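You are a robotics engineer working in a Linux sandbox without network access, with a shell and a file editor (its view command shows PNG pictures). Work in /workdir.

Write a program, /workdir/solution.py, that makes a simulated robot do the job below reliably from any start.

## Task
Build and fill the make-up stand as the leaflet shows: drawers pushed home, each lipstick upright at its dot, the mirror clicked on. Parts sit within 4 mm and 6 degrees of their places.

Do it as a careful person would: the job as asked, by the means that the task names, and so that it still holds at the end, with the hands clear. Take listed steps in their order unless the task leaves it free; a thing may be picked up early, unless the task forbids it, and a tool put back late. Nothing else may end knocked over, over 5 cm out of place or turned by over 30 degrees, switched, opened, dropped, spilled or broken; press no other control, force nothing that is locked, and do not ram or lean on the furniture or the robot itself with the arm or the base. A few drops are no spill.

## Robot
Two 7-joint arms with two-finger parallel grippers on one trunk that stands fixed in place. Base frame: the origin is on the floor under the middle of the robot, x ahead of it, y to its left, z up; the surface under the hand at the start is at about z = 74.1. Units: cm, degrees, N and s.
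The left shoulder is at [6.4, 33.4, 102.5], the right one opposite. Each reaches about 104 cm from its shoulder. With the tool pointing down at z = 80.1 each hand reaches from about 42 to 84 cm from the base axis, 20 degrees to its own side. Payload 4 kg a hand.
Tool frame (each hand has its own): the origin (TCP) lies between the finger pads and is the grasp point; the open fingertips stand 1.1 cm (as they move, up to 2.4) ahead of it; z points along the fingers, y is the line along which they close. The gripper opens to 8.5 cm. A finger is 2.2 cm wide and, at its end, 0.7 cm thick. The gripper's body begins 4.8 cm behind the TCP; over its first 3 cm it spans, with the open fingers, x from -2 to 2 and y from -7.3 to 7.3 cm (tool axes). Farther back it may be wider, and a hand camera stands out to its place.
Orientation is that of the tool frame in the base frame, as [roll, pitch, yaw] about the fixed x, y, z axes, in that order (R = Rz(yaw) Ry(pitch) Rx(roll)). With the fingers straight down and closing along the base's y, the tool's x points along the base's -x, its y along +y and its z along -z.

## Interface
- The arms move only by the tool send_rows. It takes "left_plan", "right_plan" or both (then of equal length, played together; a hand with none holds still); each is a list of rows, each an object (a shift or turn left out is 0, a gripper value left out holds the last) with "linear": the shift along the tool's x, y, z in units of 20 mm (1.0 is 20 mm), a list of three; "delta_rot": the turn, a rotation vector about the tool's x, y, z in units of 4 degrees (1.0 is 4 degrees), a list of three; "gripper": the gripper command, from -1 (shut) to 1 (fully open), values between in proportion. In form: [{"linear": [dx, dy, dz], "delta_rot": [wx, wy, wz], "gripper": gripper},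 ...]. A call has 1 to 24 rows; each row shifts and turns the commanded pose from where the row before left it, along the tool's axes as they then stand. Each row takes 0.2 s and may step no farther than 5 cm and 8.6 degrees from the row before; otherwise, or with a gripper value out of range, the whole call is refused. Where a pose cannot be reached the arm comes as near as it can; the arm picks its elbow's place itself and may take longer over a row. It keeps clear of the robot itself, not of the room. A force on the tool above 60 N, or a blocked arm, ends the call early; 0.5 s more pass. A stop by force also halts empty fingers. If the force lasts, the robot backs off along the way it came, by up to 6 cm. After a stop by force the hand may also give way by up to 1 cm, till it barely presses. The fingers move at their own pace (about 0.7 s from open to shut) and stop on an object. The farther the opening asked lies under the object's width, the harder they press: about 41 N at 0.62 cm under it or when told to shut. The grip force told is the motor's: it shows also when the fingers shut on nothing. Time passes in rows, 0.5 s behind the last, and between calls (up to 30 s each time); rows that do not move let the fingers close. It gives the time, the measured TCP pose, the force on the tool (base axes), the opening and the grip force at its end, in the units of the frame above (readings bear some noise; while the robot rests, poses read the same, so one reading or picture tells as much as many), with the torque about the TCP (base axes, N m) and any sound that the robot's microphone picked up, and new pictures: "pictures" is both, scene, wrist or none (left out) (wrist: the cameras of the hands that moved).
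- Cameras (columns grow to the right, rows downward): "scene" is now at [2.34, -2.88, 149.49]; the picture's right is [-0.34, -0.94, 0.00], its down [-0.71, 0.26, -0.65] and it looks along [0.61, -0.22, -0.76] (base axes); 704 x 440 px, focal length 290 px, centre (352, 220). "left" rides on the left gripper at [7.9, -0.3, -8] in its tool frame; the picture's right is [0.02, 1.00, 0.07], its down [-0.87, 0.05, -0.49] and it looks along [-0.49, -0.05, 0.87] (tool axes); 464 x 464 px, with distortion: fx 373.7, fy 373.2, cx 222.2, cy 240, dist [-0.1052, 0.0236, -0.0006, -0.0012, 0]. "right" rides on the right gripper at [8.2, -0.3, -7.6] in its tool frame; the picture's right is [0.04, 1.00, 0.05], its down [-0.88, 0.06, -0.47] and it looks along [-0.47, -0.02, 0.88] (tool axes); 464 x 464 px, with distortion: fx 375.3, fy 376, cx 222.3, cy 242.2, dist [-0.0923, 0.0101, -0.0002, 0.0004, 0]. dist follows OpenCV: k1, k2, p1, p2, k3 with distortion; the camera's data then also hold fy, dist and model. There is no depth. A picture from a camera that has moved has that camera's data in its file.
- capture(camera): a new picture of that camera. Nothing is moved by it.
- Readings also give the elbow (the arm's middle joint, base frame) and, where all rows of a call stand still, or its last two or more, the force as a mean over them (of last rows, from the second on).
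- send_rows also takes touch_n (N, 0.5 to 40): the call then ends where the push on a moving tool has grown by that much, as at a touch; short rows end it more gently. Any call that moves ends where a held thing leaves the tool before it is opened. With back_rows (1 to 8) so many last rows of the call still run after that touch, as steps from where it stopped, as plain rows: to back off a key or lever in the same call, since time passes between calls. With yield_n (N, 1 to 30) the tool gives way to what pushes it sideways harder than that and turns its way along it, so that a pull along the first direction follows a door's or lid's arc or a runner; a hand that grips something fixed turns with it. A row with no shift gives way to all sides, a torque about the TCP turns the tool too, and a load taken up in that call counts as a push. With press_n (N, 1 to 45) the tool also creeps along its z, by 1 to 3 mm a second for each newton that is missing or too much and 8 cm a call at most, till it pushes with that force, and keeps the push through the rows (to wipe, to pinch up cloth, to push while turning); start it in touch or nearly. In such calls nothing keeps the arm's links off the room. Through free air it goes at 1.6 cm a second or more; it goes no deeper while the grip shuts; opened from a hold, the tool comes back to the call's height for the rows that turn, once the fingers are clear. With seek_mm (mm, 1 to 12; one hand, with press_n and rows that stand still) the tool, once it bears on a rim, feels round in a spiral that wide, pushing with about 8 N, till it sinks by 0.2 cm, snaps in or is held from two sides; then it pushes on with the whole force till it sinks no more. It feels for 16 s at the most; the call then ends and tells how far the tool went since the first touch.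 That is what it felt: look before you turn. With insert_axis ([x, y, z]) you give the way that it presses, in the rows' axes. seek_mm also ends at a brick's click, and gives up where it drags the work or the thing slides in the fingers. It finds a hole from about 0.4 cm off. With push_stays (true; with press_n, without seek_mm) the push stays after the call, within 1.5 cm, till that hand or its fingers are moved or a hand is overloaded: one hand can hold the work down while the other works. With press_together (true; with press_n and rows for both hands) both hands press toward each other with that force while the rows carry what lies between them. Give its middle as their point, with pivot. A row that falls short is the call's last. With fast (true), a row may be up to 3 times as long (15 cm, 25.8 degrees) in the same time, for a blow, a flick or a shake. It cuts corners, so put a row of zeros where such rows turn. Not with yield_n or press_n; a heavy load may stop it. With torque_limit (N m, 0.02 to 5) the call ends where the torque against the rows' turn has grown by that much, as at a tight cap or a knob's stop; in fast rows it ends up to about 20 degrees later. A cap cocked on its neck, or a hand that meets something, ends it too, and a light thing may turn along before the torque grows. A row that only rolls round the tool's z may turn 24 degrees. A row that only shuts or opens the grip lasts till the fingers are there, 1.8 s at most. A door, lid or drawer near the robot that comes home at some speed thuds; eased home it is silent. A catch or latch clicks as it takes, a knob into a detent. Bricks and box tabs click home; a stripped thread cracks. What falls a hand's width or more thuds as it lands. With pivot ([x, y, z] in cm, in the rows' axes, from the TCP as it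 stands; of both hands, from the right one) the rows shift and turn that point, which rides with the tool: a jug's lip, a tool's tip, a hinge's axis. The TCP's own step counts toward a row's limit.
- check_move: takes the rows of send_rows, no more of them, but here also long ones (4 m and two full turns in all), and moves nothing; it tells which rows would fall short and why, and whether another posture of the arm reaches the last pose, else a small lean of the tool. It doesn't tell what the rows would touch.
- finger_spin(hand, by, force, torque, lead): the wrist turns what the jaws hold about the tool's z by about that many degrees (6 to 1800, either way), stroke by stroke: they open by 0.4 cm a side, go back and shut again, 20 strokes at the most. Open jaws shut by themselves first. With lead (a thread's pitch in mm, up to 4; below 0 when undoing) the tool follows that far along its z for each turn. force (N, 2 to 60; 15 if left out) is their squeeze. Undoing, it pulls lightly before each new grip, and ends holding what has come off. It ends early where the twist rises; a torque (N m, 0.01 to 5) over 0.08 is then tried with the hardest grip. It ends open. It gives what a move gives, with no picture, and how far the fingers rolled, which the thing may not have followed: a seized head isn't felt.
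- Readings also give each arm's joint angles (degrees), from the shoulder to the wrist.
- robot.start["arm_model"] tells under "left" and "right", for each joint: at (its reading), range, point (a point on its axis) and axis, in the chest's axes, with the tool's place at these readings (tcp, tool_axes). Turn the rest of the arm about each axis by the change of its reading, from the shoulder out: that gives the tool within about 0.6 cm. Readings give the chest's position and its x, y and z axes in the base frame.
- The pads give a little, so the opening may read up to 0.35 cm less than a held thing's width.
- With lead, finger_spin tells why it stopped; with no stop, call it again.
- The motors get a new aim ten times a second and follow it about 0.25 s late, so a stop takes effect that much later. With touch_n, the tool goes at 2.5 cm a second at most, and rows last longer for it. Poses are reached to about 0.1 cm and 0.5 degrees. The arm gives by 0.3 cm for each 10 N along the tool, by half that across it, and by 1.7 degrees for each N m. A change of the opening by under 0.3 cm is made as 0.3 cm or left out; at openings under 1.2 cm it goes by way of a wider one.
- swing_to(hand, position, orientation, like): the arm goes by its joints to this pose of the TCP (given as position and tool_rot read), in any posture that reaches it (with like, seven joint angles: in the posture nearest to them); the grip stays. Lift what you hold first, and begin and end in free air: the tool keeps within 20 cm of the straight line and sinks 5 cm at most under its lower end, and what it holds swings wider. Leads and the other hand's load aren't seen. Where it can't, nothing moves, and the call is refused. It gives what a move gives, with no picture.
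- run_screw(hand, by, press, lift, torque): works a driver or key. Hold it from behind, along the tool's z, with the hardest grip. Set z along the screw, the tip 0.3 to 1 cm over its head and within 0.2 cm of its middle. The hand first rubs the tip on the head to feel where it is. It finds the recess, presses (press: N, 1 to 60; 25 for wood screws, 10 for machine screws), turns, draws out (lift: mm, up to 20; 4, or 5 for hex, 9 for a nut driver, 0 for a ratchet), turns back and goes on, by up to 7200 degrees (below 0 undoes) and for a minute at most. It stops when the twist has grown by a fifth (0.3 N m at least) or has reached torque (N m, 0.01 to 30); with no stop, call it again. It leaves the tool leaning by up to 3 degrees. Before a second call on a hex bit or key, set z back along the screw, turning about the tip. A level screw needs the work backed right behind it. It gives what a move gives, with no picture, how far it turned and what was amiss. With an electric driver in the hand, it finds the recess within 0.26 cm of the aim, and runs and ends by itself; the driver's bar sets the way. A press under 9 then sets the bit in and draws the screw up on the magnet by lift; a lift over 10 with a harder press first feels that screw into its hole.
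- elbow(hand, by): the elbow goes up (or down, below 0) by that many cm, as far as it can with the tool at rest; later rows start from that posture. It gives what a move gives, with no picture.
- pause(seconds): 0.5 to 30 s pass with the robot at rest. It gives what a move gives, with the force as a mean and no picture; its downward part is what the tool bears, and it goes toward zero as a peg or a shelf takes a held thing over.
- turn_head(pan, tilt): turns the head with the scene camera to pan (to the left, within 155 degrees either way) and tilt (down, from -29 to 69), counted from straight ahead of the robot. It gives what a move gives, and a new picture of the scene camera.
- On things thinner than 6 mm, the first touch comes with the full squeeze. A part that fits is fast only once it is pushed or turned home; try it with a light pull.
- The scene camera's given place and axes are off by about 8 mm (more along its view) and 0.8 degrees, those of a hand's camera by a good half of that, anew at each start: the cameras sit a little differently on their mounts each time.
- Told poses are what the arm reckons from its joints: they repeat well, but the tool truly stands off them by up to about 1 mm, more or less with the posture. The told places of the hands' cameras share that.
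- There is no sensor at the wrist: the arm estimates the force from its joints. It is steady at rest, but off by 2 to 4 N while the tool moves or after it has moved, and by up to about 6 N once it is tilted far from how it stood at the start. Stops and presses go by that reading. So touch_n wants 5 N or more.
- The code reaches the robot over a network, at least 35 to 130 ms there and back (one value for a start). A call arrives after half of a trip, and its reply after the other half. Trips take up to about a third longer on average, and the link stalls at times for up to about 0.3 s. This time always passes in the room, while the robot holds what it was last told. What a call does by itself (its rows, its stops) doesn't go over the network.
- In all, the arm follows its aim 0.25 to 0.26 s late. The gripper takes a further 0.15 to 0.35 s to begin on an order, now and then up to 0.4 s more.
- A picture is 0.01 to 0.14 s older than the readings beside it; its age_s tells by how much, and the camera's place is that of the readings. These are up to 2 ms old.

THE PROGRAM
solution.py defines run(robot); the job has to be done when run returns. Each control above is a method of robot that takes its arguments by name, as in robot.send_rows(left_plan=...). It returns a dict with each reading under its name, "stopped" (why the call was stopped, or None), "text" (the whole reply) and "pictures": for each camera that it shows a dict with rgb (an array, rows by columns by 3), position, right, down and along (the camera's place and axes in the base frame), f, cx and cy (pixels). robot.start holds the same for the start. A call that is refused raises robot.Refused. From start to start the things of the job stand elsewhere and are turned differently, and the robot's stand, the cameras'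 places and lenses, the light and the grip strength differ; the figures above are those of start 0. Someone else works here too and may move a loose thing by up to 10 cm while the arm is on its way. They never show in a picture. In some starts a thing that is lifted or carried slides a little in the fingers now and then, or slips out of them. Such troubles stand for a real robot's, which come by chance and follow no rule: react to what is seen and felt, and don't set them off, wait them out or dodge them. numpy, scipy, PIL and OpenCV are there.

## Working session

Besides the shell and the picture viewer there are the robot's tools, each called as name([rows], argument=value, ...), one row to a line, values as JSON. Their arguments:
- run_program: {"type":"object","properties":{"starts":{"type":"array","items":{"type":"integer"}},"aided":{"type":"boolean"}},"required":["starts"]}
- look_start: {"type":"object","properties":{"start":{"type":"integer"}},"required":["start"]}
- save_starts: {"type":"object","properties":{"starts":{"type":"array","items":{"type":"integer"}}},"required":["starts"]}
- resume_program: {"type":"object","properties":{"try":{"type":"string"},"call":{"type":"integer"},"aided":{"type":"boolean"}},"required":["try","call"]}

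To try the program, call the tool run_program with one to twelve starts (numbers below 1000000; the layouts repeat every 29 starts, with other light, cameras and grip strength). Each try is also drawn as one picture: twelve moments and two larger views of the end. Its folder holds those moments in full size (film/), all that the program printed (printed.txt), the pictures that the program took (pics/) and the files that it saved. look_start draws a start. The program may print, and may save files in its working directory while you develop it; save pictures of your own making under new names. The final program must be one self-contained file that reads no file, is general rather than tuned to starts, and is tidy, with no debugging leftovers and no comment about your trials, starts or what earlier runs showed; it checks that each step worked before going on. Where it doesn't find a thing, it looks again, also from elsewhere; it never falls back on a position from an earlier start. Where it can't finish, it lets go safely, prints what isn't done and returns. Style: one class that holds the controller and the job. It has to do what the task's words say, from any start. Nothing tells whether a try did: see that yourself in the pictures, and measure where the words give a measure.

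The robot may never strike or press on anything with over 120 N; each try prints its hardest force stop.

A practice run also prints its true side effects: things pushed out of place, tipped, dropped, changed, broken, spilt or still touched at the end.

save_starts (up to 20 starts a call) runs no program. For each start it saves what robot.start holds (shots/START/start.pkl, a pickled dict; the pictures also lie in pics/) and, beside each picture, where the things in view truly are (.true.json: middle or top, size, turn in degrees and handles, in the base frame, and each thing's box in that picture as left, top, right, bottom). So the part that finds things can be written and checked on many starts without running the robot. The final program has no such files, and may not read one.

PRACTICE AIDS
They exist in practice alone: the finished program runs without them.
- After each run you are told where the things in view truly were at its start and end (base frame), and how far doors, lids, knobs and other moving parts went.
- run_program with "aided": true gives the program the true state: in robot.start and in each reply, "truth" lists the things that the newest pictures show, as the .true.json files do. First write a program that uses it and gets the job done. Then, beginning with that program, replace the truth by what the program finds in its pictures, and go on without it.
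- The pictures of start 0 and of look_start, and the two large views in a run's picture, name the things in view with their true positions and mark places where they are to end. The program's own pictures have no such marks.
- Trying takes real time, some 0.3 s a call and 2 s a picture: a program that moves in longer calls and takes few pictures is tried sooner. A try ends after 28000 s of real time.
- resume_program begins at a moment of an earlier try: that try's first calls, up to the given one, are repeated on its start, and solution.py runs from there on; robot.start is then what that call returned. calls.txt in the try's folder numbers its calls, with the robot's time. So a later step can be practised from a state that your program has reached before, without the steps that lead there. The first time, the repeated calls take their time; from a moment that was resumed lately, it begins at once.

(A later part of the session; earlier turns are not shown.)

```bash
cd /workdir && cat src/g_see.py src/h_hold.py src/i_plan.py
```

```text
    # ------------------------------------------------------------ looking

    def picture(self, hand):
        shot, mount = self.robot.capture(camera=hand)['pictures'][hand], self.mounts[hand]
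        tools = {hand: told_camera(shot) @ inverse(mount.told), OTHER[hand]: self.tool(OTHER[hand])}
        return make_view(hand, shot, mount, tools, [thing('hand', hand_shape(self.opening(side)), pose(), side) for side in tools])

    def viewpoint(self, hand, points, distance, dislike, headroom):
        """The best tool pose from which to see the points, and its cost; dislike rates the lines of sight."""
        target, camera = points.mean(0), self.mounts[hand].told @ self.mounts[hand].pose
        obstacles, other = self.obstacles(), OTHER[hand]
        blockers = [(item.shape, self.where(item), -.1) for item in self.things]
        blockers.append((hand_shape(round(self.opening(other), 1)), self.tool(other), .3))
        tools = np.vstack([pose(target) @ GAZES @ shift(z=-distance - more) @ turn(X, -7) @ inverse(camera) for more in (0, 7, 16)])
        towards = apply(inverse(self.aims[hand] @ camera @ turn(X, 7)), target)
        if angle_between(towards, Z) < 14 and norm(towards) > distance - 5:
            tools = np.vstack([tools, self.aims[hand][None]])
        eyes = (tools @ camera)[:, :3, 3]
        costs = self.strain(hand, tools, 10) + dislike(unit(target - eyes)) + .5 * abs(norm(target - eyes, axis=1) - distance)
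        costs += 5 * np.maximum(self.height + headroom - tools[:, 2, 3], 0)
        costs += 4 * (norm(tools[:, :3, 3] - self.aims[hand][:3, 3], axis=1) > .1)
        best = np.inf, None
        for index in np.argsort(costs):
            if costs[index] >= best[0]:
                break
            if self.arm_gap(hand, [tools[index]]) > 6:
                cost = costs[index] + 25 * (1 - unhidden(eyes[index], points, blockers).mean())
                if cost < best[0] and self.clearance(hand_shape(WIDE_OPEN), [tools[index]], obstacles, 4) > 3.9:
                    best = cost, tools[index]
        return best

    def look_at(self, points, distance, dislike, hands=SIDES, headroom=0.):
        """A picture of the points by the free hand that sees them best, as a list of one view or none."""
        for _ in range(4):
            options = [(*self.viewpoint(hand, points, distance, dislike, headroom), hand) for hand in hands if not self.held(hand)]
            cost, tool, hand = min(options, key=lambda option: option[0])
            log('look_at', hand, cost)  #D
            if tool is None:
                break
            with contextlib.suppress(RuntimeError):
                if sum(apart(tool, self.aims[hand])) > .1:
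                    self.travel(hand, tool)
                if self.opening(hand) < 8:
                    self.set_opening(hand, WIDE_OPEN)
                return [self.picture(hand)]
        return []

    def look_round(self, place, distance, count, hands=SIDES):
        """Pictures of a place from several sides, from above whatever may have come to stand there."""
        views = []

        def dislike(rays):
            return 20 * abs(rays[:, 2] + .85) + sum(30 * np.maximum(rays @ view.told[:3, 2] - .5, 0) for view in views)

        for _ in range(count):
            views += self.look_at(np.array([place]), distance, dislike, hands, TALLEST + 2)
        return views

    def sweep(self, skew=0):
        """Pictures of the whole table from above, by both hands at once."""
        columns = [((8, 0), (-52, -4)), ((28, 10), (-34, -3)), ((44, 20), (-12, 0))]
        views = []
        for x, lean, row in ((66, 36, columns), (51, 17, columns[::-1])):
            for column in row:
                goals = {hand: shift(x, y, self.height + 38) @ turn(X, roll) @ turn(Z, -skew * SIDES[hand])
                         @ turn(Y, -lean) @ FINGERS_DOWN for hand, (y, roll) in zip(SIDES, column)}
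                views += self.look_from(goals, WIDE_OPEN)
        return views

    def look_from(self, goals, opening):
        """Takes the free hands, high above the table, to their goals, and a picture with each."""
        paths, goals = {}, {hand: goal for hand, goal in goals.items() if not self.held(hand)}
        for hand, goal in goals.items():
            above = drawn_in(hand, shift(z=goal[2, 3] - self.aims[hand][2, 3]) @ self.aims[hand])
            paths[hand] = route(hand, self.joints(hand), [self.aims[hand], above], [goal])
        self.play(paths, opening)
        return [self.picture(hand) for hand in goals]

    # ------------------------------------------------------------ finding

    def resize(self, factor):
        self.scale *= factor
        for name, kind in self.kinds.items():
            rescale(kind.shape, 1 if name == 'leaflet' else factor)

    def spread(self, item, spread):
        """The spread of a thing's pose, without the turn that a round thing doesn't show."""
        return np.array(spread, float) * [1, 1, 1, 1, 1, self.kinds[item.name].symmetry != ROUND]

    def overlaps(self, item, others):
        points = apply(self.where(item), item.shape.skin - .15 * item.shape.normals)
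        return any((distance_to(other.shape, apply(inverse(self.where(other)), points)) < -.1).mean() > .08 for other in others
                   if apart(self.where(other), self.where(item))[0] < item.shape.radius + other.shape.radius)

    def likeliest(self, name, views, others, stances, near=None, height_doubt=.15, tilt_doubt=.5):
        """The best match in the views for a kind of thing that is none of the others, with its score."""
        kind, area = self.kinds[name], self.table
        if near is not None:
            area = area * within(18, near)
        layer = layer_maker(views, others, self.height, self.table)

        def offers(stance, sunk):
            period = 360 / kind.symmetry if stance[2, 2] > .99 else 360
            for score, frame in proposals(marks_of(kind.shape, stance, sunk), period, layer, area if area.any() else self.table):
                item = thing(name, kind.shape, shift(z=self.height) @ frame @ stance)
                item.sunk = sunk
                yield score, item

        best = -1., None
        ranked = heapq.merge(*itertools.starmap(offers, stances), key=lambda offer: -offer[0])
        for rank, (_, item) in enumerate(itertools.islice(ranked, 60)):
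            upward = abs(item.pose[2, :3])
            shifts = (.25 + .05 * (kind.shape.high - kind.shape.low)) * (1 - upward) + height_doubt * upward
            spread = self.spread(item, np.r_[shifts, tilt_doubt * (1 - upward) + 3 * upward])
            if tilt_doubt > 2:
                fit(item, views, spread, others)
            elif kind.shape.radius < 5.5:
                adjust(sightings(views, [item], others), [(item, spread * [1, 1, 1, 1, 1, 4], item.pose)], (3, 2))
            result = fit(item, views, spread, others, wide=kind.shape.radius >= 5.5)
            score = result.support * result.amount / (result.amount + 8) * colour_match(item, views, others)
            if score > best[0] and not self.overlaps(item, others):
                best = score, item
            if best[0] > FOUND + .1 * (rank < 19) and rank >= (6 if kind.symmetry == 1 else 1):
                break
        log('likeliest', name, best[0], rank, best[1] and best[1].pose[:3, 3])  #D
        return best

    def find(self, name, views, near=None, stances=None, enough=FOUND, **options):
        """Finds a thing that isn't known yet. Where the views don't show it, more are taken and added to them."""
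        kind = self.kinds[name]
        for attempt in range(6):
            score, item = self.likeliest(name, views, self.things, stances or [(kind.stance, kind.sunk)],
                                         near if attempt < 3 else None, **options)
            if score > enough - .01 * attempt:
                self.things.append(item)
                return item
            place = near if near is not None and attempt == 0 else item and apply(item.pose, item.shape.centre)
            if attempt in (2, 4) or place is None:
                self.park_both()
                views += self.sweep(30 * (3 - attempt))
            else:
                views += self.look_round(place, 22 + kind.shape.radius, 2)
        raise LookupError(f'the {name} is nowhere to be seen')

    def calibrate_on_fingers(self, hand, views):
        """Finds how a camera sits on its hand from where it shows the fingers."""
        mount, trials = self.mounts[hand], []
        for offset in (-.7, 0, .7):
            mount.pose = shift(y=offset)
            search(finger_sightings(views), mount, [.4, .3, .5, .1, .1, .4],
                   lambda seen: -leverage(seen, camera_of(seen.view, seen.subject)))
            fingers = finger_sightings(views)
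            adjust(fingers, [(mount, np.full(6, .5), pose())])
            trials.append((support(fingers)[0], mount.pose))
        mount.pose = max(trials, key=lambda trial: trial[0])[1]

    def calibrate(self, views, parts):
        """Fits the cameras' mounts, the kit's scale and the table's height to parts that stand on the table."""
        def scale_and_height(seen):
            outward = ((seen.world - seen.subject.pose[:3, 3]) * seen.gain).sum(1)
            return np.c_[.03 * outward, seen.gain[:, 2]] * (seen.subject.hand is None)

        for tolerance in (5, 4, 3, 2, 1.5, 1, .8, .8):
            for part in parts:
                part.pose = levelled(part.pose, self.height)
            free = [(mount, np.full(6, .5), pose()) for mount in self.mounts.values()]
            free += [(view.error, .6 * ARM_ERROR, pose()) for view in views]
            free += [(part, np.array([1, 1, 0, 0, 0, 5.]), part.pose) for part in parts]
            step, _ = adjust(sightings(views, parts, self.things) + finger_sightings(views[:6]), free, (tolerance,),
                             scale_and_height, 2)
            self.resize(1 + .03 * step[-2])
            self.height += step[-1]
        log('calibrated', self.scale * 26.4, self.height, *[difference(pose(), m.pose) for m in self.mounts.values()], support(sightings(views, parts, self.things))[0], support(finger_sightings(views[:6]))[0])  #D

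    def survey(self):
        """Calibrates the hand cameras and finds all parts and what stands in their way."""
        views = self.look_from({hand: shift(58, y, self.height + 38) @ turn(Y, -30) @ FINGERS_DOWN
                                for hand, y in zip(SIDES, (16, -30))}, 2.5) + self.sweep()
        for hand, mount in self.mounts.items():
            own = [view for view in views if view.name == hand]
            self.calibrate_on_fingers(hand, own[:2])
            mount.table = table_colour(own, self.height)
        self.resize(.96 / self.scale)
        self.things = []
        self.table = table_area(views, self.height)
        large = ('base', 'deck', 'drawer', 'drawer')
        self.height = np.median([self.find(name, views, enough=.3, height_doubt=.8).pose[2, 3] for name in large])
        self.calibrate(views, self.things)
        self.things = []
        self.base, *_ = parts = [self.find(name, views) for name in large]
        self.find('leaflet', views)
        self.table &= within(REACH, shoulder('left')) | within(REACH, shoulder('right'))
        for hand, side in SIDES.items():
            self.parks[hand][1, 3] = side * max(44, side * self.base.pose[1, 3] + 42)
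        for hand in SIDES:
            self.park(OTHER[hand])
            views += self.look_round(self.base.pose[:3, 3], 34, 3, [hand])
        self.calibrate(views, parts)
        rack = self.find('upright', views).pose[:3, 3] + 4 * Z
        for name in ('back panel', 'upright', 'upright'):
            self.find(name, views, rack)
        for shade in SHADES:
            self.find(shade + ' lipstick', views)
        brushes = [self.find(name, views) for name in CUPS for _ in CUPS[name]]
        self.find('mirror', views)
        self.find('post', views, np.mean([part.pose[:3, 3] for part in brushes], axis=0) + 5 * Z, enough=.3)
        self.map_table(views)
        log_survey(self, views)  #D

    def map_table(self, views):
        """Maps the holders, of which the rack is hidden by its panels, the area of the job and the usable table top."""
        layer = layer_maker(views, self.things, self.height, self.table)
        dark = cv2.morphologyEx(np.uint8(np.maximum(layer('dark', .4), layer('dark', 2.6)) > .55), cv2.MORPH_OPEN, np.ones((4, 4)))
        dark |= distance_map(np.vstack([apply(panel.pose, panel.shape.skin[norm(panel.shape.skin, axis=1) < 3.5])
                                        for panel in self.things if panel.name in PANELS])) < 1.4
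        cells = GRID_ORIGIN + 2 * CELL * np.argwhere(dark[::2, ::2])
        cells = cells[KDTree([item.pose[:2, 3] for item in self.things if self.kinds[item.name].stance[2, 3]]).query(cells)[0] < 6]
        self.holders = np.vstack([np.c_[cells, np.full(len(cells), self.height + z)] for z in (.9, 2.6)])
        points = self.obstacles()
        self.bounds = ConvexHull(np.vstack([points] + [(shoulder(hand), self.parks[hand][:3, 3]) for hand in SIDES])[:, :2]).equations
        outside = distance_map(points[points[:, 2] < self.height + 2])
        bare = cv2.morphologyEx(np.uint8(layer('table', 0) > .42), cv2.MORPH_CLOSE, np.ones((3, 3)))
        self.margins = CELL * cv2.distanceTransform((outside < 1.5) | bare & (outside < 11), cv2.DIST_L2, 3)
        self.table = (outside < 3) | self.table & (outside < 25)

    # ------------------------------------------------------------ measuring

    def measure(self, views, items, spreads, riders=()):
        """Fits things to close views, as the first view's arm reckons, and returns the support of each.
        The riders are fixed to the last thing, and help to place it if it is the base."""
        carrier = items[-1]
        seats = [inverse(carrier.pose) @ rider.pose for rider in riders]

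        def edges_of(item):
            for rider, seat in zip(riders, seats):
                rider.pose = carrier.pose @ seat
            helpers = sightings(views, riders if item is self.base else (), self.things)
            return sightings(views, [item], self.things) + [riding(seen, item) for seen in helpers]

        free = [(item, self.spread(item, spread), item.pose) for item, spread in zip(items, spreads)]
        for item, spread, _ in free:
            search(edges_of(item), item, spread, lambda seen: leverage(seen, placed(seen.subject, seen.view)))
        errors = [(view.error, ARM_ERROR, pose()) for view in views[1:]]
        for tolerances in ((3, 2, 1.5), (1.2, 1, .8, .8)):
            adjust(sum(map(edges_of, items), []), free + errors, tolerances)
        shares = [support(edges_of(item))[0] for item in items]
        log('measure', *[w for (i, _, p), s in zip(free, shares) for w in (i.name, s, difference(p, i.pose))], *[difference(pose(), v.error.pose) for v in views[1:]])  #D
        log_fit(self, items[0].name.split()[0], views, items)  #D
        return shares

    def best_guess(self, views, item, guesses, spread):
        """Puts a thing at the guess that the views bear out best; the first has the benefit of the doubt."""
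        trials, others = [], excluding(self.things, [item])
        for guess in guesses:
            item.pose = guess
            if not trials or not self.overlaps(item, others):
                result = fit(item, views, self.spread(item, spread), others)
                trials.append((result.support * result.amount / (result.amount + 8) + .04 * (not trials), item.pose))
        item.pose = max(trials, key=lambda trial: trial[0])[1]

    def landmark(self):
        """The part by which the whole stand is placed: the deck once it is on, else the base."""
        return [part for part in self.stand if part.name in ('base', 'deck')][-1]

    def measure_at_stand(self, views, items, spreads, doubt=1):
        """Measures things together with the stand, and returns the support of each."""
        landmark, before = self.landmark(), [part.pose for part in self.stand + items]
        riders, spread = excluding(self.stand, items + [landmark]), [.2 * doubt, .2 * doubt, .05, .1, .1, .8 * doubt]
        *shares, share = self.measure(views, items + [landmark], spreads + [spread], riders)
        if share < SURE - .05:
            for part, frame in zip(self.stand + items, before):
                part.pose = frame
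            raise RuntimeError('the stand is not where it was')
        for panel in riders if landmark is self.base and self.plan and not self.plan.failures else ():
            result = fit(Record(**vars(panel)), views, [.05, .05, .05, 1, 1, .5], excluding(self.things, [panel]))
            if result.support < .33 and result.amount > 20:
                raise RuntimeError(f'the {panel.name} may have left its slot')
        return shares

    def shift_stand(self, change):
        for part in self.stand:
            part.pose = change @ part.pose

    def both_views(self, hand, part, up_to=(99, 99, 99)):
        """A picture of a part, up to these limits, by the hand that works on it, and one from the side by the other hand."""
        tool = self.tool(hand)
        points = apply(self.where(part), spread_out(part.shape.skin[(part.shape.skin < up_to).all(1)], 60))
        own_ray = unit(points.mean(0) - (tool @ self.mounts[hand].told)[:3, 3])
        across = (self.where(part) if part.name == 'drawer' else tool)[:3, 1]

        def dislike(rays):
            return 14 * (1 - abs(rays @ across)) + 20 * (rays @ own_ray) ** 2

        views = [self.picture(hand)] + self.look_at(points, 20 + part.shape.radius, dislike, [OTHER[hand]])
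        if not self.held(hand) and support(sightings(views, [part], self.things))[1] < 4 * part.shape.radius:
            log('SECOND LOOK', support(sightings(views, [part], self.things))[1])  #D
            views += self.look_at(points, 20 + part.shape.radius, lambda rays: 0, [hand])
        return views

    # ------------------------------------------------------------ planning grips

    def size_grips(self):
        """Gives each grip its tool pose in the part's frame, and keeps those in which only the pads touch the part."""
        for kind in self.kinds.values():
            sized = []
            for grip in kind.grips:
                width = grip.width * self.scale
                frame = pose(grip.point * self.scale) @ grip.axes @ shift(z=grip.reach - fingertip(width))
                points = apply(inverse(frame), kind.shape.skin)
                beyond = (abs(points[:, 1]) > width / 2 + .06) | (points[:, 2] < -4.2)
                if gap_to(hand_shape(round(width, 1)), pose(), points[beyond], 1) > .25:
                    sized.append(Record(**{**vars(grip), 'width': width, 'frame': frame}))
            kind.grips = sized
        for grip in PUSHES:
            frame = pose(grip.point * self.scale) @ grip.axes @ shift(z=1 - fingertip(0))
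            for _ in range(6):
                frame = shift(y=gap_to(hand_shape(0.), frame, self.kinds['drawer'].shape.skin, 9)) @ frame
            self.pushes.append(Record(frame=frame, cost=grip.cost + .002 * grip.lean ** 2))

    def hold_costs(self, hand, tools):
        tilts = np.degrees(np.arccos(np.clip(-tools[:, 2, 2], -1, 1)))
        near = (tilts < 72) & (norm(wrists(tools) - shoulder(hand), axis=1) < UPPER_ARM + FOREARM)
        costs = np.full(len(tools), np.inf)
        if near.any():
            costs[near] = self.strain(hand, tools[near]) + .002 * tilts[near] ** 2
        return costs

    def holds(self, part, hand, places, grip):
        """The ways for a hand to reach a part with one grip at any of the places, the cheapest first."""
        turns = self.kinds[part.name].turns
        poses = (np.array(places)[:, None] @ turns).reshape(-1, 4, 4)
        costs = self.hold_costs(hand, poses @ grip.frame) + grip.cost / 2
        return [Record(hand=hand, grip=grip, pose=poses[i], place=i // len(turns), turned=turns[i % len(turns)], cost=costs[i])
                for i in np.argsort(costs) if costs[i] < np.inf]

    def fit_hand(self, part, frame, grip, points, rises=(0, 2.5, 5)):
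        """What it costs to have the hand on a part at a pose, and the opening to come and go with."""
        tool = frame @ grip.frame
        shut = self.clearance(hand_shape(round(grip.width, 1)), [shift(z=rise) @ tool for rise in rises], points, 1.5)
        best = -1., None
        for play in (1.2, .7, .35, .27, .17) if shut > .08 else ():
            opening = round(min(grip.width + 2 * play, WIDE_OPEN), 1)
            body, way_in = hand_shape(opening), [tool @ shift(z=-back) for back in (0, 1.5, 3.5, STAND_OFF)]
            around = self.clearance(body, way_in, points, 1.5)
            own = self.clearance(body, way_in, apply(frame, part.shape.skin), play)
            best = max(best, (min(around, shut, 1.3 * own), opening))
            if around > play:
                break
        return (2.5 / best[0] - 1.6 if best[0] > .08 else np.inf), best[1]

    def best_hold(self, part, holds, points, limit=np.inf, extra=lambda hold: 0.):
        """The cheapest of the holds for which there is room, if it costs less than the limit."""
        best = None
        for hold in holds:
            if hold.cost >= limit:
                break
            hold.cost += extra(hold)
            if hold.cost < limit:
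                squeeze, hold.opening = self.fit_hand(part, hold.pose, hold.grip, points)
                hold.cost += squeeze
            if hold.cost < limit:
                best, limit = hold, hold.cost
        return best

    def plan_carry(self, part, places, extra=lambda hold: 0., limit=np.inf):
        """The best way for one hand to take a part to one of the places, or None; extra adds to the cost of the last hold."""
        points, best = self.obstacles([part]), None
        pairs = [(self.holds(part, hand, [part.pose], grip), self.holds(part, hand, places, grip))
                 for hand in SIDES for grip in self.kinds[part.name].grips]
        for takes, puts in sorted(filter(all, pairs), key=lambda pair: pair[0][0].cost + pair[1][0].cost):
            take = self.best_hold(part, takes, points, limit - puts[0].cost)
            put = take and self.best_hold(part, puts, points, limit - take.cost, extra)
            if put:
                limit = take.cost + put.cost
                best = Record(part=part, take=take, put=put, meeting=None, cost=limit, failures=0)
        log_plan(best, part)  #D
        return best

    def plan_handover(self, part, places, extra=lambda hold: 0., limit=np.inf):
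        """The best way to take a part with one hand and put it in one of the places with the other, or None."""
        kind, points, best = self.kinds[part.name], self.obstacles([part]), None
        takes, puts = ([hold for hand in SIDES for grip in kind.grips
                        for hold in [self.best_hold(part, self.holds(part, hand, poses, grip), points, limit - HANDOVER, more)]
                        if hold] for poses, more in (([part.pose], lambda hold: 0.), (places, extra)))
        pairs = [(take, put) for take in takes for put in puts if take.hand != put.hand]
        for take, put in sorted(pairs, key=lambda pair: pair[0].cost + pair[1].cost):
            cost = take.cost + put.cost + HANDOVER
            for turned in kind.turns[::max(kind.symmetry // 4, 1)] if cost + 6 < limit else ():
                meeting = self.plan_meeting(part, take, put, turned, points)
                if meeting and cost + meeting.cost < limit:
                    limit = cost + meeting.cost
                    best = Record(part=part, take=take, put=put, meeting=meeting, cost=limit, failures=0)
        log_plan(best, part)  #D
        return best

    def plan_meeting(self, part, take, put, turned, points):
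        """Where in the air two hands can both hold a part, as the hold of the second; None if they are in each other's way."""
        frames = {take.hand: take.grip.frame, put.hand: turned @ put.grip.frame}
        left, right = (apply(frames[hand], [(0, 0, 1), (0, 0, -6), (0, 0, -16)]) for hand in SIDES)
        if (norm(left - right, axis=1) < [2.4, 5.5, 11.5]).any():
            return None
        giver = np.vstack([apply(frames[take.hand], hand_shape(round(take.grip.width + play, 1), True).skin) for play in (0, 1.2)])
        opening = round(min(put.grip.width + 1.4, WIDE_OPEN), 1)
        gap = min(gap_to(hand_shape(opening), frames[put.hand] @ shift(z=-back), giver, 2.5) for back in (0, 3, STAND_OFF))
        if gap < .8:
            return None
        level = aligning(left[2] - right[2], Y)
        ahead = apply(level, (left + right)[0] - (left + right)[2])
        level = turn(Y, heading([-ahead[2], ahead[0]])) @ level @ pose(-(left + right)[0] / 2)
        choices = np.array(list(itertools.product((56, 48, 64), (0, -14, 14), (20, 28, 36), (0, -25, 25), (0, -25, -50), (0, -30, 30))))
        poses = np.array([shift(x, y, self.height + z) @ turn(Z, yaw) @ turn(Y, pitch) @ turn(X, roll)
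                          for x, y, z, roll, pitch, yaw in choices]) @ level
        costs = sum(self.strain(hand, poses @ frames[hand], 12) for hand in SIDES) + abs(choices - choices[0]) @ [0, .1, .3, .03, .03, .03]
        for index in np.argsort(costs)[:np.isfinite(costs).sum()]:
            bodies = [(part.shape, poses[index])] + [(hand_shape(WIDE_OPEN), poses[index] @ frames[hand]) for hand in SIDES]
            if all(self.clearance(body, [frame], points, 4) > 3.9 for body, frame in bodies):
                return Record(hand=put.hand, grip=put.grip, offered=poses[index], turned=turned, opening=opening,
                              cost=costs[index] / 2 + 8 / gap - 3.2)
        return None
```

```bash
cd /workdir && cat src/j_put.py src/k_room.py
```

```text
    # ------------------------------------------------------------ taking and putting

    def approach(self, part, hold):
        """Brings a hand before a part and takes a close look; tells whether the part lies about as the hold supposes."""
        def poise():
            self.set_opening(hand, hold.opening)
            self.travel(hand, goal @ shift(z=-STAND_OFF), [goal, shift(z=8) @ goal])
            return [self.picture(hand)]

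        hand, before = hold.hand, part.pose
        goal, upward = self.where(part) @ hold.turned @ hold.grip.frame, abs(self.where(part)[2, :3])
        spread = np.r_[.25, .25, .25, 2, 2, 2] if part.hand else np.r_[.2 - .16 * upward, .3 + 2 * upward]
        views = poise()
        if part.name == 'post' and not part.hand and upward[2] > .9:  # from afar, it doesn't show how it is turned
            self.best_guess(views, part, [before @ turn(Z, wrapped(angle, 90)) for angle in range(0, 90, 9)], spread)
        elif part.shape.radius > 6 and not part.sunk and not excluding([part], self.loose()):  # shifted lengthwise, it looks alike
            guesses = [before] + [before @ pose(axis * way) for axis in np.eye(3)[upward < .1] for way in np.arange(-10.5, 11)]
            self.best_guess(views, part, guesses, spread)
            if apart(before, part.pose)[0] > .8:
                from_aside = self.look_round(apply(before, part.shape.centre), 25 + part.shape.radius, 3)
                views = poise() + from_aside
                self.best_guess(views, part, guesses, spread)
        if self.measure(views, [part], [spread])[0] < SURE - .1 * (self.kinds[part.name].symmetry > 2):
            part.pose = before
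            raise RuntimeError(f'the {part.name} is not where it was')
        distance, angle = apart(before, part.pose)
        return distance < .8 and angle < 8

    def grasp(self, part, hold):
        """Closes a hand on the part that it has approached."""
        hand, frame = hold.hand, hold.grip.frame
        part.pose = part.pose @ hold.turned
        goal = self.where(part) @ frame
        lead = self.steer(hand, goal @ shift(z=-4.2), 2 * Z, (hold.opening - hold.grip.width) / 7)
        if self.move(hand, goal @ lead, touch_n=9) and apart(self.tool(hand), goal)[0] > .5:
            self.move(hand, goal @ shift(z=-STAND_OFF))
            raise RuntimeError(f'the fingers met something on their way to the {part.name}')
        self.set_opening(hand, 0)
        if abs(self.opening(hand) + .1 - hold.grip.width) > .35 or self.opening(hand) < .06:
            self.let_go(hand, hold.opening)
            raise RuntimeError(f'the fingers did not close on the {part.name}')
        sliding = difference(frame, inverse(self.where(part)) @ self.tool(hand)) * [1, 0, 1, 0, 1, 0]
        part.pose, part.hand, part.grip = inverse(nudged(frame, sliding)), hand, hold.grip

    def lift(self, part):
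        """Lifts a grasped part. In a hole it is twisted to and fro on its way up, so that its holder doesn't come along.
        At full stretch the arm may be too weak for it; then it is drawn nearer until it rises."""
        hand, start, foot = part.hand, self.aims[part.hand], pose(self.where(part)[:3, 3])
        twists = [foot @ shift(z=rise) @ turn(Z, 4 * np.sin(21 * rise)) @ inverse(foot) @ start
                  for rise in np.arange(0, 1.15 * part.sunk + .01, .05)]
        top, nearer = shift(z=part.sunk + 3) @ start, pose(1.5 * unit((shoulder(hand) - start[:3, 3]) * [1, 1, 0]))
        self.play({hand: twists + straight([twists[-1], top], .5)}, touch_n=40)
        part.sunk = 0.
        for _ in range(8):
            if self.tool(hand)[2, 3] < top[2, 3] - .6 and self.room(hand, nearer @ top, self.obstacles()) > .5:
                top = nearer @ top
                self.move(hand, top, step=.5, touch_n=40)
        log_drop(self, part)  #D
        self.check_held(part)

    def fetch(self, plan):
        """Gets a part into the hand that is to put it down."""
        part, hand = plan.part, plan.take.hand
        if not part.hand:
            self.grasp(part, plan.take)
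            self.lift(part)
        if part.hand != plan.put.hand:
            self.check_sag(part)
            self.travel(hand, plan.meeting.offered @ inverse(part.pose))
            self.measure_in_hand(self.both_views(hand, part), part)
            self.approach(part, plan.meeting)
            self.grasp(part, plan.meeting)
            self.let_go(hand, plan.take.grip.width + 1.2)
            self.check_held(part)
        self.check_sag(part)
        if hand != part.hand:
            self.park(hand)

    def check_sag(self, part):
        if part.name in ('deck', 'drawer'):
            self.measure_in_hand([self.picture(part.hand)], part)

    def measure_in_hand(self, views, part, measure=None):
        """Measures a held part and tells whether it was made out. If that is in doubt, it may have swung between the pads."""
        measure = measure or (lambda: self.measure(views, [part], [self.in_hand_spread(part)]))
        before, pivot = part.pose, pose(part.grip.point * self.scale)
        trials = [(SURE, before), (measure()[0], part.pose)]
        if trials[1][0] < SURE + .1:
            swings = [pivot @ turn(part.grip.closing, angle) @ inverse(pivot) for angle in sorted(range(-35, 36, 7), key=abs)]
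            self.best_guess(views, part, before @ np.array(swings), self.in_hand_spread(part))
            trials.append((measure()[0], part.pose))
        share, part.pose = max(trials, key=lambda trial: trial[0])
        return share > SURE

    def check_held(self, part):
        if self.opening(part.hand) < .06:
            raise RuntimeError(f'the {part.name} has slipped out of the fingers')

    def let_go(self, hand, opening):
        self.set_opening(hand, opening)
        for part in self.held(hand):
            part.pose, part.hand = self.where(part), None
        self.move(hand, self.aims[hand] @ shift(z=-STAND_OFF), step=1.2)

    def steer(self, hand, goal, tip, tolerance=.05):
        """Moves to a pose and takes out the arm's lag until a point on the tool is in place; returns the aim's lead."""
        lead = pose()
        for _ in range(4):
            self.move(hand, goal @ lead, step=.7)
            miss = difference(self.tool(hand), goal)
            if norm((apply(goal, tip) - apply(self.tool(hand), tip)) * [1, 1, .5]) < tolerance and norm(miss[3:]) < 7 * tolerance:
                break
            lead = nudged(lead, .7 * miss)
        return lead

    def lower(self, part, end, depth, force=14):
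        """Lowers a held part into a seat of that depth; returns how far it stops short."""
        hand, goal = part.hand, end @ inverse(part.pose)
        lead = self.steer(hand, shift(z=depth + .3) @ goal, part.pose[:3, 3])
        self.move(hand, shift(z=-.06) @ goal @ lead, step=.22, touch_n=force)
        return self.where(part)[2, 3] - end[2, 3]

    def in_hand_spread(self, part, doubt=1):
        """How far a part may have slid and turned between the pads."""
        closing = part.grip.closing
        return np.r_[.06 + .35 * doubt * (1 - closing), .6 + 3 * doubt * closing]

    def sight(self, part, doubt):
        """Measures a held part against the stand, and the mirror also against its post; tells whether it was made out."""
        self.check_held(part)
        items, spreads, views = [part], [self.in_hand_spread(part, doubt)], self.both_views(part.hand, part, (99, 99, 3.5))
        if part.name == 'mirror':
            items, spreads = items + [part.place.host.part], spreads + [[.08, .08, .05, 1, 1, 1.5]]
        return self.measure_in_hand(views, part, lambda: self.measure_at_stand(views, items, spreads, doubt))

    def insert(self, part, put):
        """Lowers a held part into its seat in the stand. One that has swung in the fingers is righted and measured anew first."""
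        def poise():
            goal = seat_of(part.place) @ put.turned @ inverse(part.pose)
            self.travel(hand, hover @ goal, [goal, goal @ shift(z=-STAND_OFF)])

        hand, depth = part.hand, self.kinds[part.name].depth * self.scale
        above = depth + 1.5 + .25 * part.shape.high[:2].max()  # the ends of a long part may hang lower than is known
        hover = pose(above * Z + .9 * (part.name == 'back panel') * self.base.pose[:3, 1])
        poise()
        for doubt in (1, 2, 3, 2, 1):
            before = part.pose
            if not self.sight(part, doubt):
                continue
            if apart(before, part.pose)[1] > 3.5:
                gap = self.clearance(part.shape, [self.where(part)], self.obstacles(), 1)
                log('SWUNG', part.name, difference(before, part.pose), gap)  #D
                poise()
                if gap < .3:
                    raise RuntimeError(f'the {part.name} may have brushed the stand')
                continue
            end = seat_of(part.place) @ put.turned
            if self.lower(part, end, depth) > .3:
                self.play({hand: [self.aims[hand]] * 2}, press_n=12, seek_mm=4, insert_axis=(-self.aims[hand][2, :3]).tolist())
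            self.check_held(part)
            short = self.where(part)[2, 3] - end[2, 3]
            log('short', part.name, short)  #D
            if short < .3 and (depth > TAB * self.scale or not self.sight(part, 1) or self.seated(part)):
                return
            self.move(hand, shift(z=above - short) @ self.aims[hand], step=.8)
            self.aims[hand] = self.tool(hand)
        raise RuntimeError(f'the {part.name} does not go in')

    def clicked(self):
        return 'snap' in self.heard or 'click' in self.heard

    def click_on(self, mirror):
        """Presses the held mirror straight down on its pin, harder and harder, until it is heard to click."""
        hand, start, pressed = mirror.hand, self.tool(mirror.hand), np.zeros(3)
        while not self.clicked() and self.state[hand + '_wrist_force'][2] < 45 and pressed[2] > -7:
            step = (start - self.tool(hand))[:3, 3] * [1, 1, 0] - .35 * Z
            self.move(hand, pose(step) @ self.aims[hand], step=.2)
            pressed += step
        log('press', difference(seat_of(mirror.place), self.where(mirror)), self.state[hand + '_wrist_force'], self.heard)  #D
        sunk = start[2, 3] - self.tool(hand)[2, 3]
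        self.move(hand, pose((3 * (not self.clicked()) - sunk) * Z - pressed) @ self.aims[hand], step=.4)
        if not self.clicked():
            raise RuntimeError('the mirror does not click')

    def slide_in(self, drawer, put):
        """Rests the rear of a held drawer on the base and leads it into its bay, one corner after the other, and on as far
        as the hand has room."""
        hand, last, rear = drawer.hand, RELEASES[put.place], shift(y=drawer.shape.high[1])

        def tool_at(out, aside=0., yaw=0., rise=0.):
            slant = rear @ turn(Z, yaw) @ turn(X, -.8) @ inverse(rear)
            return seat_of(drawer.place) @ shift(aside, -out * self.scale, rise) @ slant @ inverse(drawer.pose)

        self.travel(hand, tool_at(DRAWN_OUT, rise=.6), [tool_at(last)])
        for doubt, side in ((1, 1), (2, -1), (3, 1), (2, -1)):
            if not self.sight(drawer, doubt):
                continue
            self.move(hand, tool_at(ON_LEDGE, rise=.5), step=.5, touch_n=7)
            lead = self.steer(hand, tool_at(ON_LEDGE), (drawer.pose @ rear)[:3, 3], .1)
            entry = (AT_MOUTH + .8, -.3, 5), (AT_MOUTH, -.3, 5), (AT_MOUTH, .3, 5), (AT_MOUTH - .5, .3, 0), (AT_MOUTH - 1, 0, 0)
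            self.move(hand, *[tool_at(out, side * aside, side * yaw) @ lead for out, aside, yaw in entry], step=.25, touch_n=15)
            with contextlib.suppress(RuntimeError):
                if self.sight(drawer, 3) and self.misplacement(drawer)[1] > (.4 - AT_MOUTH) * self.scale:
                    self.move(hand, tool_at(last) @ lead, step=.5, touch_n=10)
                    log('slid', difference(seat_of(drawer.place), self.where(drawer)))  #D
                    if self.misplacement(drawer)[1] > -RELEASES[-1] - .7:
                        return
            log('CAUGHT', difference(seat_of(drawer.place), self.where(drawer)))  #D
            self.move(hand, tool_at(ON_LEDGE) @ lead, tool_at(DRAWN_OUT, rise=.6), step=.5, touch_n=15)
        raise RuntimeError('the drawer does not go in')

    def plan_push(self, drawer):
        """The hand and the pose of its shut fingers, in the drawer's frame, with which to push on the knob."""
        points, options = self.obstacles([drawer]), []
        ends = np.array([seat_of(drawer.place), drawer.pose @ shift(y=-1.5), drawer.pose @ shift(0, -1.5, 4)])
        for push in self.pushes:
            free = self.clearance(hand_shape(0.), ends @ push.frame, points, 1.5)
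            options += [(2 * self.strain(hand, ends @ push.frame).max() + push.cost + 2.5 / free, hand, push.frame)
                        for hand in SIDES if free > .25]
        cost, hand, frame = min(options, key=lambda option: option[0], default=(np.inf, None, None))
        if cost == np.inf:
            raise RuntimeError('no hand reaches the knob')
        return hand, frame

    def push_home(self, drawer):
        """Pushes on a drawer's knob with shut fingers until the drawer meets the back panel."""
        def poise(*later):
            self.set_opening(hand, 0)
            self.travel(hand, drawer.pose @ shift(0, -1.5, 4) @ frame, later)

        hand, frame = self.plan_push(drawer)
        poise(seat_of(drawer.place) @ frame)
        self.look_over(drawer, hand)
        poise()
        if not self.move(hand, drawer.pose @ shift(y=-1.2) @ frame, touch_n=9):
            home = seat_of(drawer.place)
            self.move(hand, home @ shift(y=.12) @ frame, step=.35, touch_n=7)
            drawer.pose = home @ shift(y=min(difference(home, self.tool(hand) @ inverse(frame))[1], 0))
            self.move(hand, drawer.pose @ shift(y=-1.5) @ frame, step=.7)
        self.move(hand, shift(z=6) @ self.aims[hand])
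        self.look_over(drawer, hand)
        if not self.seated(drawer):
            raise RuntimeError('the drawer is not home')

    def look_over(self, part, hand):
        """Measures a part that has been let go in the stand."""
        views = self.both_views(hand, part, (99, -5 if part.name == 'drawer' else 99, 99))
        if self.measure_at_stand(views, [part], [IN_STAND])[0] < SURE:
            raise RuntimeError(f'the {part.name} is not in its place')
        log('PLACED', part.name, self.misplacement(part))  #D

    def misplacement(self, part):
        """The step from where a part's middle belongs to where it is."""
        seat, middle = seat_of(part.place), pose(part.shape.centre)
        nearest = min(self.where(part) @ self.kinds[part.name].turns, key=lambda frame: apart(frame, seat)[1])
        return self.spread(part, difference(seat @ middle, nearest @ middle))

    def seated(self, part):
        step = self.misplacement(part)
        return norm(np.r_[step[:2], max(step[2], 0)]) < .36 and step[2] > -.6 and norm(step[3:]) < 5

    # ------------------------------------------------------------ making room

    def floor_plan(self):
        """Points that cover, seen from above, the holders and each loose thing."""
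        clouds = [(None, self.holders)] + [(item, apply(item.pose, item.shape.skin)) for item in self.loose()]
        return [(item, np.unique(np.round(points[:, :2] / .8) * .8, axis=0)) for item, points in clouds if len(points)]

    def in_the_way(self, floor_plan, frames, area, margin):
        """The things that come within the margin of an area of the stand, with the stand at any of the frames."""
        return [item for item, points in floor_plan if frames and plan_gaps(frames, points, area * self.scale).min() < margin]

    def reach_rating(self):
        """Returns a function that rates a pose of the stand by how hard the remaining work is to do there."""
        jobs = []  # for each, its choices: the tool's pose on the base at the end and on the way in, and each hand's cost to fetch
        for place in self.open_places():
            kind, parts, end, way_in = self.kinds[place.name], self.loose(place.name), place.on_base, shift(z=4)
            built = np.vstack([self.base.shape.skin] + [apply(other.on_base, self.kinds[other.name].shape.skin)
                                                        for other in excluding(self.places, [place]) if other.step <= place.step])
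            if place.name == 'drawer':
                tools = [end @ push.frame for push in self.pushes if gap_to(hand_shape(0.), end @ push.frame, built, 1) > .4]
                jobs.append([(tool, shift(y=-6) @ tool, [0, 0]) for tool in tools])
                end, way_in = end @ shift(y=-RELEASES[-1]), shift(y=RELEASES[-1] - DRAWN_OUT)
            usual = [grip for grip in kind.grips if grip.cost < 8 or place.name == 'deck']
            typical = {(tuple(grip.closing), round(grip.lean / 20), grip.flip): grip
                       for grip in sorted(usual, key=lambda grip: -grip.cost - abs(grip.lean) / 100)}
            jobs.append([])
            for grip in typical.values():
                take = [min([hold.cost for hold in self.holds(parts[0], hand, [parts[len(jobs) % len(parts)].pose], grip)],
                            default=100) for hand in SIDES]
                jobs[-1] += [(tool, way_in @ tool, take) for tool in end @ kind.turns[::max(kind.symmetry // 8, 1)] @ grip.frame
                             if gap_to(hand_shape(round(grip.width + .5, 1)), tool, built, 1) > .15]
        ends, entries, takes = map(np.array, zip(*sum(jobs, [])))
        firsts = np.cumsum([0] + [len(job) for job in jobs[:-1]])

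        def rating(frame):
            puts = np.array([self.hold_costs(hand, frame @ np.vstack([ends, entries])).reshape(2, -1).max(0) for hand in SIDES]).T
            puts += puts ** 2 / 8
            direct = np.minimum.reduceat(takes + puts, firsts)
            passed = np.minimum.reduceat(takes, firsts) + np.minimum.reduceat(puts, firsts)[:, ::-1] + 2 * HANDOVER
            return np.minimum(np.minimum(direct, passed).min(1), 300).sum() / 2

        log('jobs', [len(job) for job in jobs])  #D
        return rating

    def plan_stand(self):
        """The way along which to slide the base to where both hands reach it well and the drawers have room in front."""
        start, floor_plan, rating = levelled(self.base.pose, self.height), self.floor_plan(), self.reach_rating()
        corners = np.array([(x, y, 0) for x in FOOTPRINT[0] for y in FOOTPRINT[1]]) * self.scale * .95
        staying = [(item, points) for item, points in floor_plan if not item or item.name not in (*PANELS, 'deck')]
        tall = np.vstack([points for item, points in staying if item and item.shape.high[2] > 7.5])
        options = []
        for x, y, angle in itertools.product(range(-30, 13, 3), range(-21, 22, 3), range(-165, 166, 15)):
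            count, end = int(np.ceil(np.hypot(x, y) / 2 + abs(angle) / 8)), shift(x, y) @ start @ turn(Z, angle)
            if count and not self.margins[cells_of(apply(end, corners))].all():
                continue
            in_front = self.in_the_way(staying, [end], FORECOURT, 1.3)
            if not all(map(self.movable, in_front)):
                continue
            way = [shift(x * t, y * t) @ start @ turn(Z, angle * t) for t in np.linspace(0, 1, count + 1)]
            blockers = self.in_the_way(floor_plan, way[1:], FOOTPRINT, 1.3)
            handles = (way @ self.stand[-1].place.seat)[1:, :2, 3]
            if all(map(self.movable, blockers)) and (norm(handles[:, None] - tall, axis=2) > 7.5).all():
                crowding = max(7 - plan_gaps([end], tall, FORECOURT * self.scale).min(), 0) ** 2
                clearing = 12 * len(set(map(id, in_front + blockers))) + 15 * sum(item.name == 'drawer' for item in blockers)
                options.append((clearing + 20 * (count > 0) + .7 * count + crowding, way))
        best = np.inf, [start]
        for effort, way in sorted(options, key=lambda option: option[0])[:1200]:
            if effort + 30 < best[0]:
                best = min(best, (effort + rating(way[-1]), way), key=lambda option: option[0])
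        log('stand', len(options), 'stay', rating(start), 'best', best[0], rating(best[1][-1]), start, best[1][-1])  #D
        return best[1]

    def movable(self, item):
        return bool(item) and item.name.endswith(('lipstick', 'drawer')) and not item.stays

    def free_spots(self, item, fall):
        """Poses of a thing, so tipped, on the free table, out of the stand's way and off its forecourt, and their costs."""
        others, stance = KDTree(np.vstack([points for other, points in self.floor_plan() if other is not item])), resting(item.shape, fall)
        outline, way = np.unique(np.round(apply(stance, item.shape.skin) * [1, 1, 0]), axis=0), self.way or [self.base.pose]
        here, options = levelled(self.where(item), self.height), []
        angles = (0,) if self.kinds[item.name].symmetry == ROUND and fall[2, 2] > .9 else range(-180, 180, 45)
        for x, y in itertools.product(range(40, 96, 2), range(-60, 61, 2)):
            for angle in angles if others.query((x, y))[0] > 2.5 else ():
                spot = pose((x, y, self.height), here[:3, :3]) @ turn(Z, angle)
                points = apply(spot, outline)[:, :2]
                inland = self.margins[cells_of(points)].min()
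                gap = inland > 1.5 and min(others.query(points)[0].min(), plan_gaps(way, points, FOOTPRINT * self.scale).min(),
                                           plan_gaps(way[-1:], points, FORECOURT * self.scale).min() + 3 * bool(item.hand))
                if gap > 1.8:
                    stretch = min(norm((spot[:3, 3] - shoulder(hand))[:2]) for hand in SIDES if item.hand != OTHER[hand])
                    options.append((spot @ stance, 30 / min(gap, 6) + .15 * apart(here, spot)[0] + .02 * abs(angle)
                                    + .6 * max(10 - inland, 0) + .5 * max(abs(stretch - 52) - 12, 0)))
        if not options:
            raise RuntimeError(f'there is no room for the {item.name}')
        return zip(*sorted(options, key=lambda option: option[1])[:240:1 + min(len(options) // 60, 3)])

    def rests(self, item):
        """The turns with which a thing can rest on the table: standing, and else lying."""
        return [pose()] + [fall for fall in self.kinds[item.name].falls if abs(fall[2, 2]) < .1]

    def plan_aside(self, item):
        """A plan to put a thing on a free spot; if there is none, the thing stays for good."""
        item.stays = True
        for fall in self.rests(item)[:1 if item.pose[2, 2] > .9 else None]:
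            spots, costs = self.free_spots(item, fall)
            plan = self.plan_carry(item, spots, lambda hold: costs[hold.place])
            if plan:
                log('ASIDE', item.name, plan.put.pose)  #D
                item.place, item.stays = None, False
                return plan
        raise RuntimeError(f'no hand can put the {item.name} aside')

    def set_down(self, item, put):
        hand = item.hand
        self.travel(hand, shift(z=3) @ put.pose @ inverse(item.pose))
        self.check_held(item)
        self.measure_in_hand(self.both_views(hand, item), item)
        if self.lower(item, shift(z=-.6) @ put.pose, .9, 6) < .3 and not self.state['stopped']:
            raise RuntimeError(f'there is no table under the {item.name}')
        self.let_go(hand, put.opening)
        item.pose, item.sunk = put.pose, 0.

    def plan_drag(self):
        """The hold on an upright by which the base can be slid farthest along its way, or None."""
        points, best = self.obstacles(self.stand), None
        frames = np.array(self.way) @ inverse(self.base.pose)
        for upright, hand, grip in itertools.product(self.stand[1:], SIDES, self.kinds['upright'].grips):
            for hold in self.holds(upright, hand, [upright.pose], grip) if grip.point[2] == DEEP_GRIP and abs(grip.lean) < 45 else ():
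                tools = frames @ hold.pose @ grip.frame
                costs, rolls = self.hold_costs(hand, tools), np.unwrap(posture(hand, tools)[:, 6], period=360)
                free = [self.clearance(hand_shape(3.), [tool], points, 1) > .5 for tool in tools]
                hold.count = np.argmin(np.r_[(costs < 14) & (abs(rolls) < 180) & free, False])
                hold.cost += 10 * (len(frames) - hold.count) + costs[:hold.count].max(initial=0)
                if hold.count > 1 and (not best or hold.cost < best.cost):
                    best, hold.opening, hold.part = hold, 3., upright
        return best

    def drag(self, hold):
        """Slides the base by an upright that sits in it, as far along its way as one grip goes.
        If the upright comes out of its slot, it stays in the hand to be put in again."""
        log('DRAG', hold.hand, hold.grip.lean, hold.count, len(self.way))  #D
        part, hand, way = hold.part, hold.hand, self.way
        self.approach(part, hold)
        self.grasp(part, hold)
        self.take_out(part)
        self.plan, self.way = Record(part=part, take=hold, put=hold, failures=0), None
        tools, start = list(np.array(way[:hold.count]) @ inverse(self.base.pose) @ self.aims[hand]), self.tool(hand)
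        if self.arm_gap(hand, tools) < 5:
            self.park(OTHER[hand])
        self.play({hand: [nudged(first, difference(first, second) * t) for first, second in zip(tools, tools[1:])
                          for t in (.25, .5, .75, 1)]}, touch_n=20)
        self.shift_stand(levelled(self.tool(hand) @ inverse(start) @ self.base.pose, self.height) @ inverse(self.base.pose))
        self.measure_at_stand(self.both_views(hand, self.base), [part], [self.in_hand_spread(part)], 3)
        if self.seated(part):
            self.let_go(hand, hold.opening)
            self.put_in(part)
        else:
            self.move(hand, shift(z=3) @ self.aims[hand], step=.8)
        if apart(self.base.pose, way[hold.count - 1])[0] < 1.5:
            self.way = way[hold.count - 1:]
```

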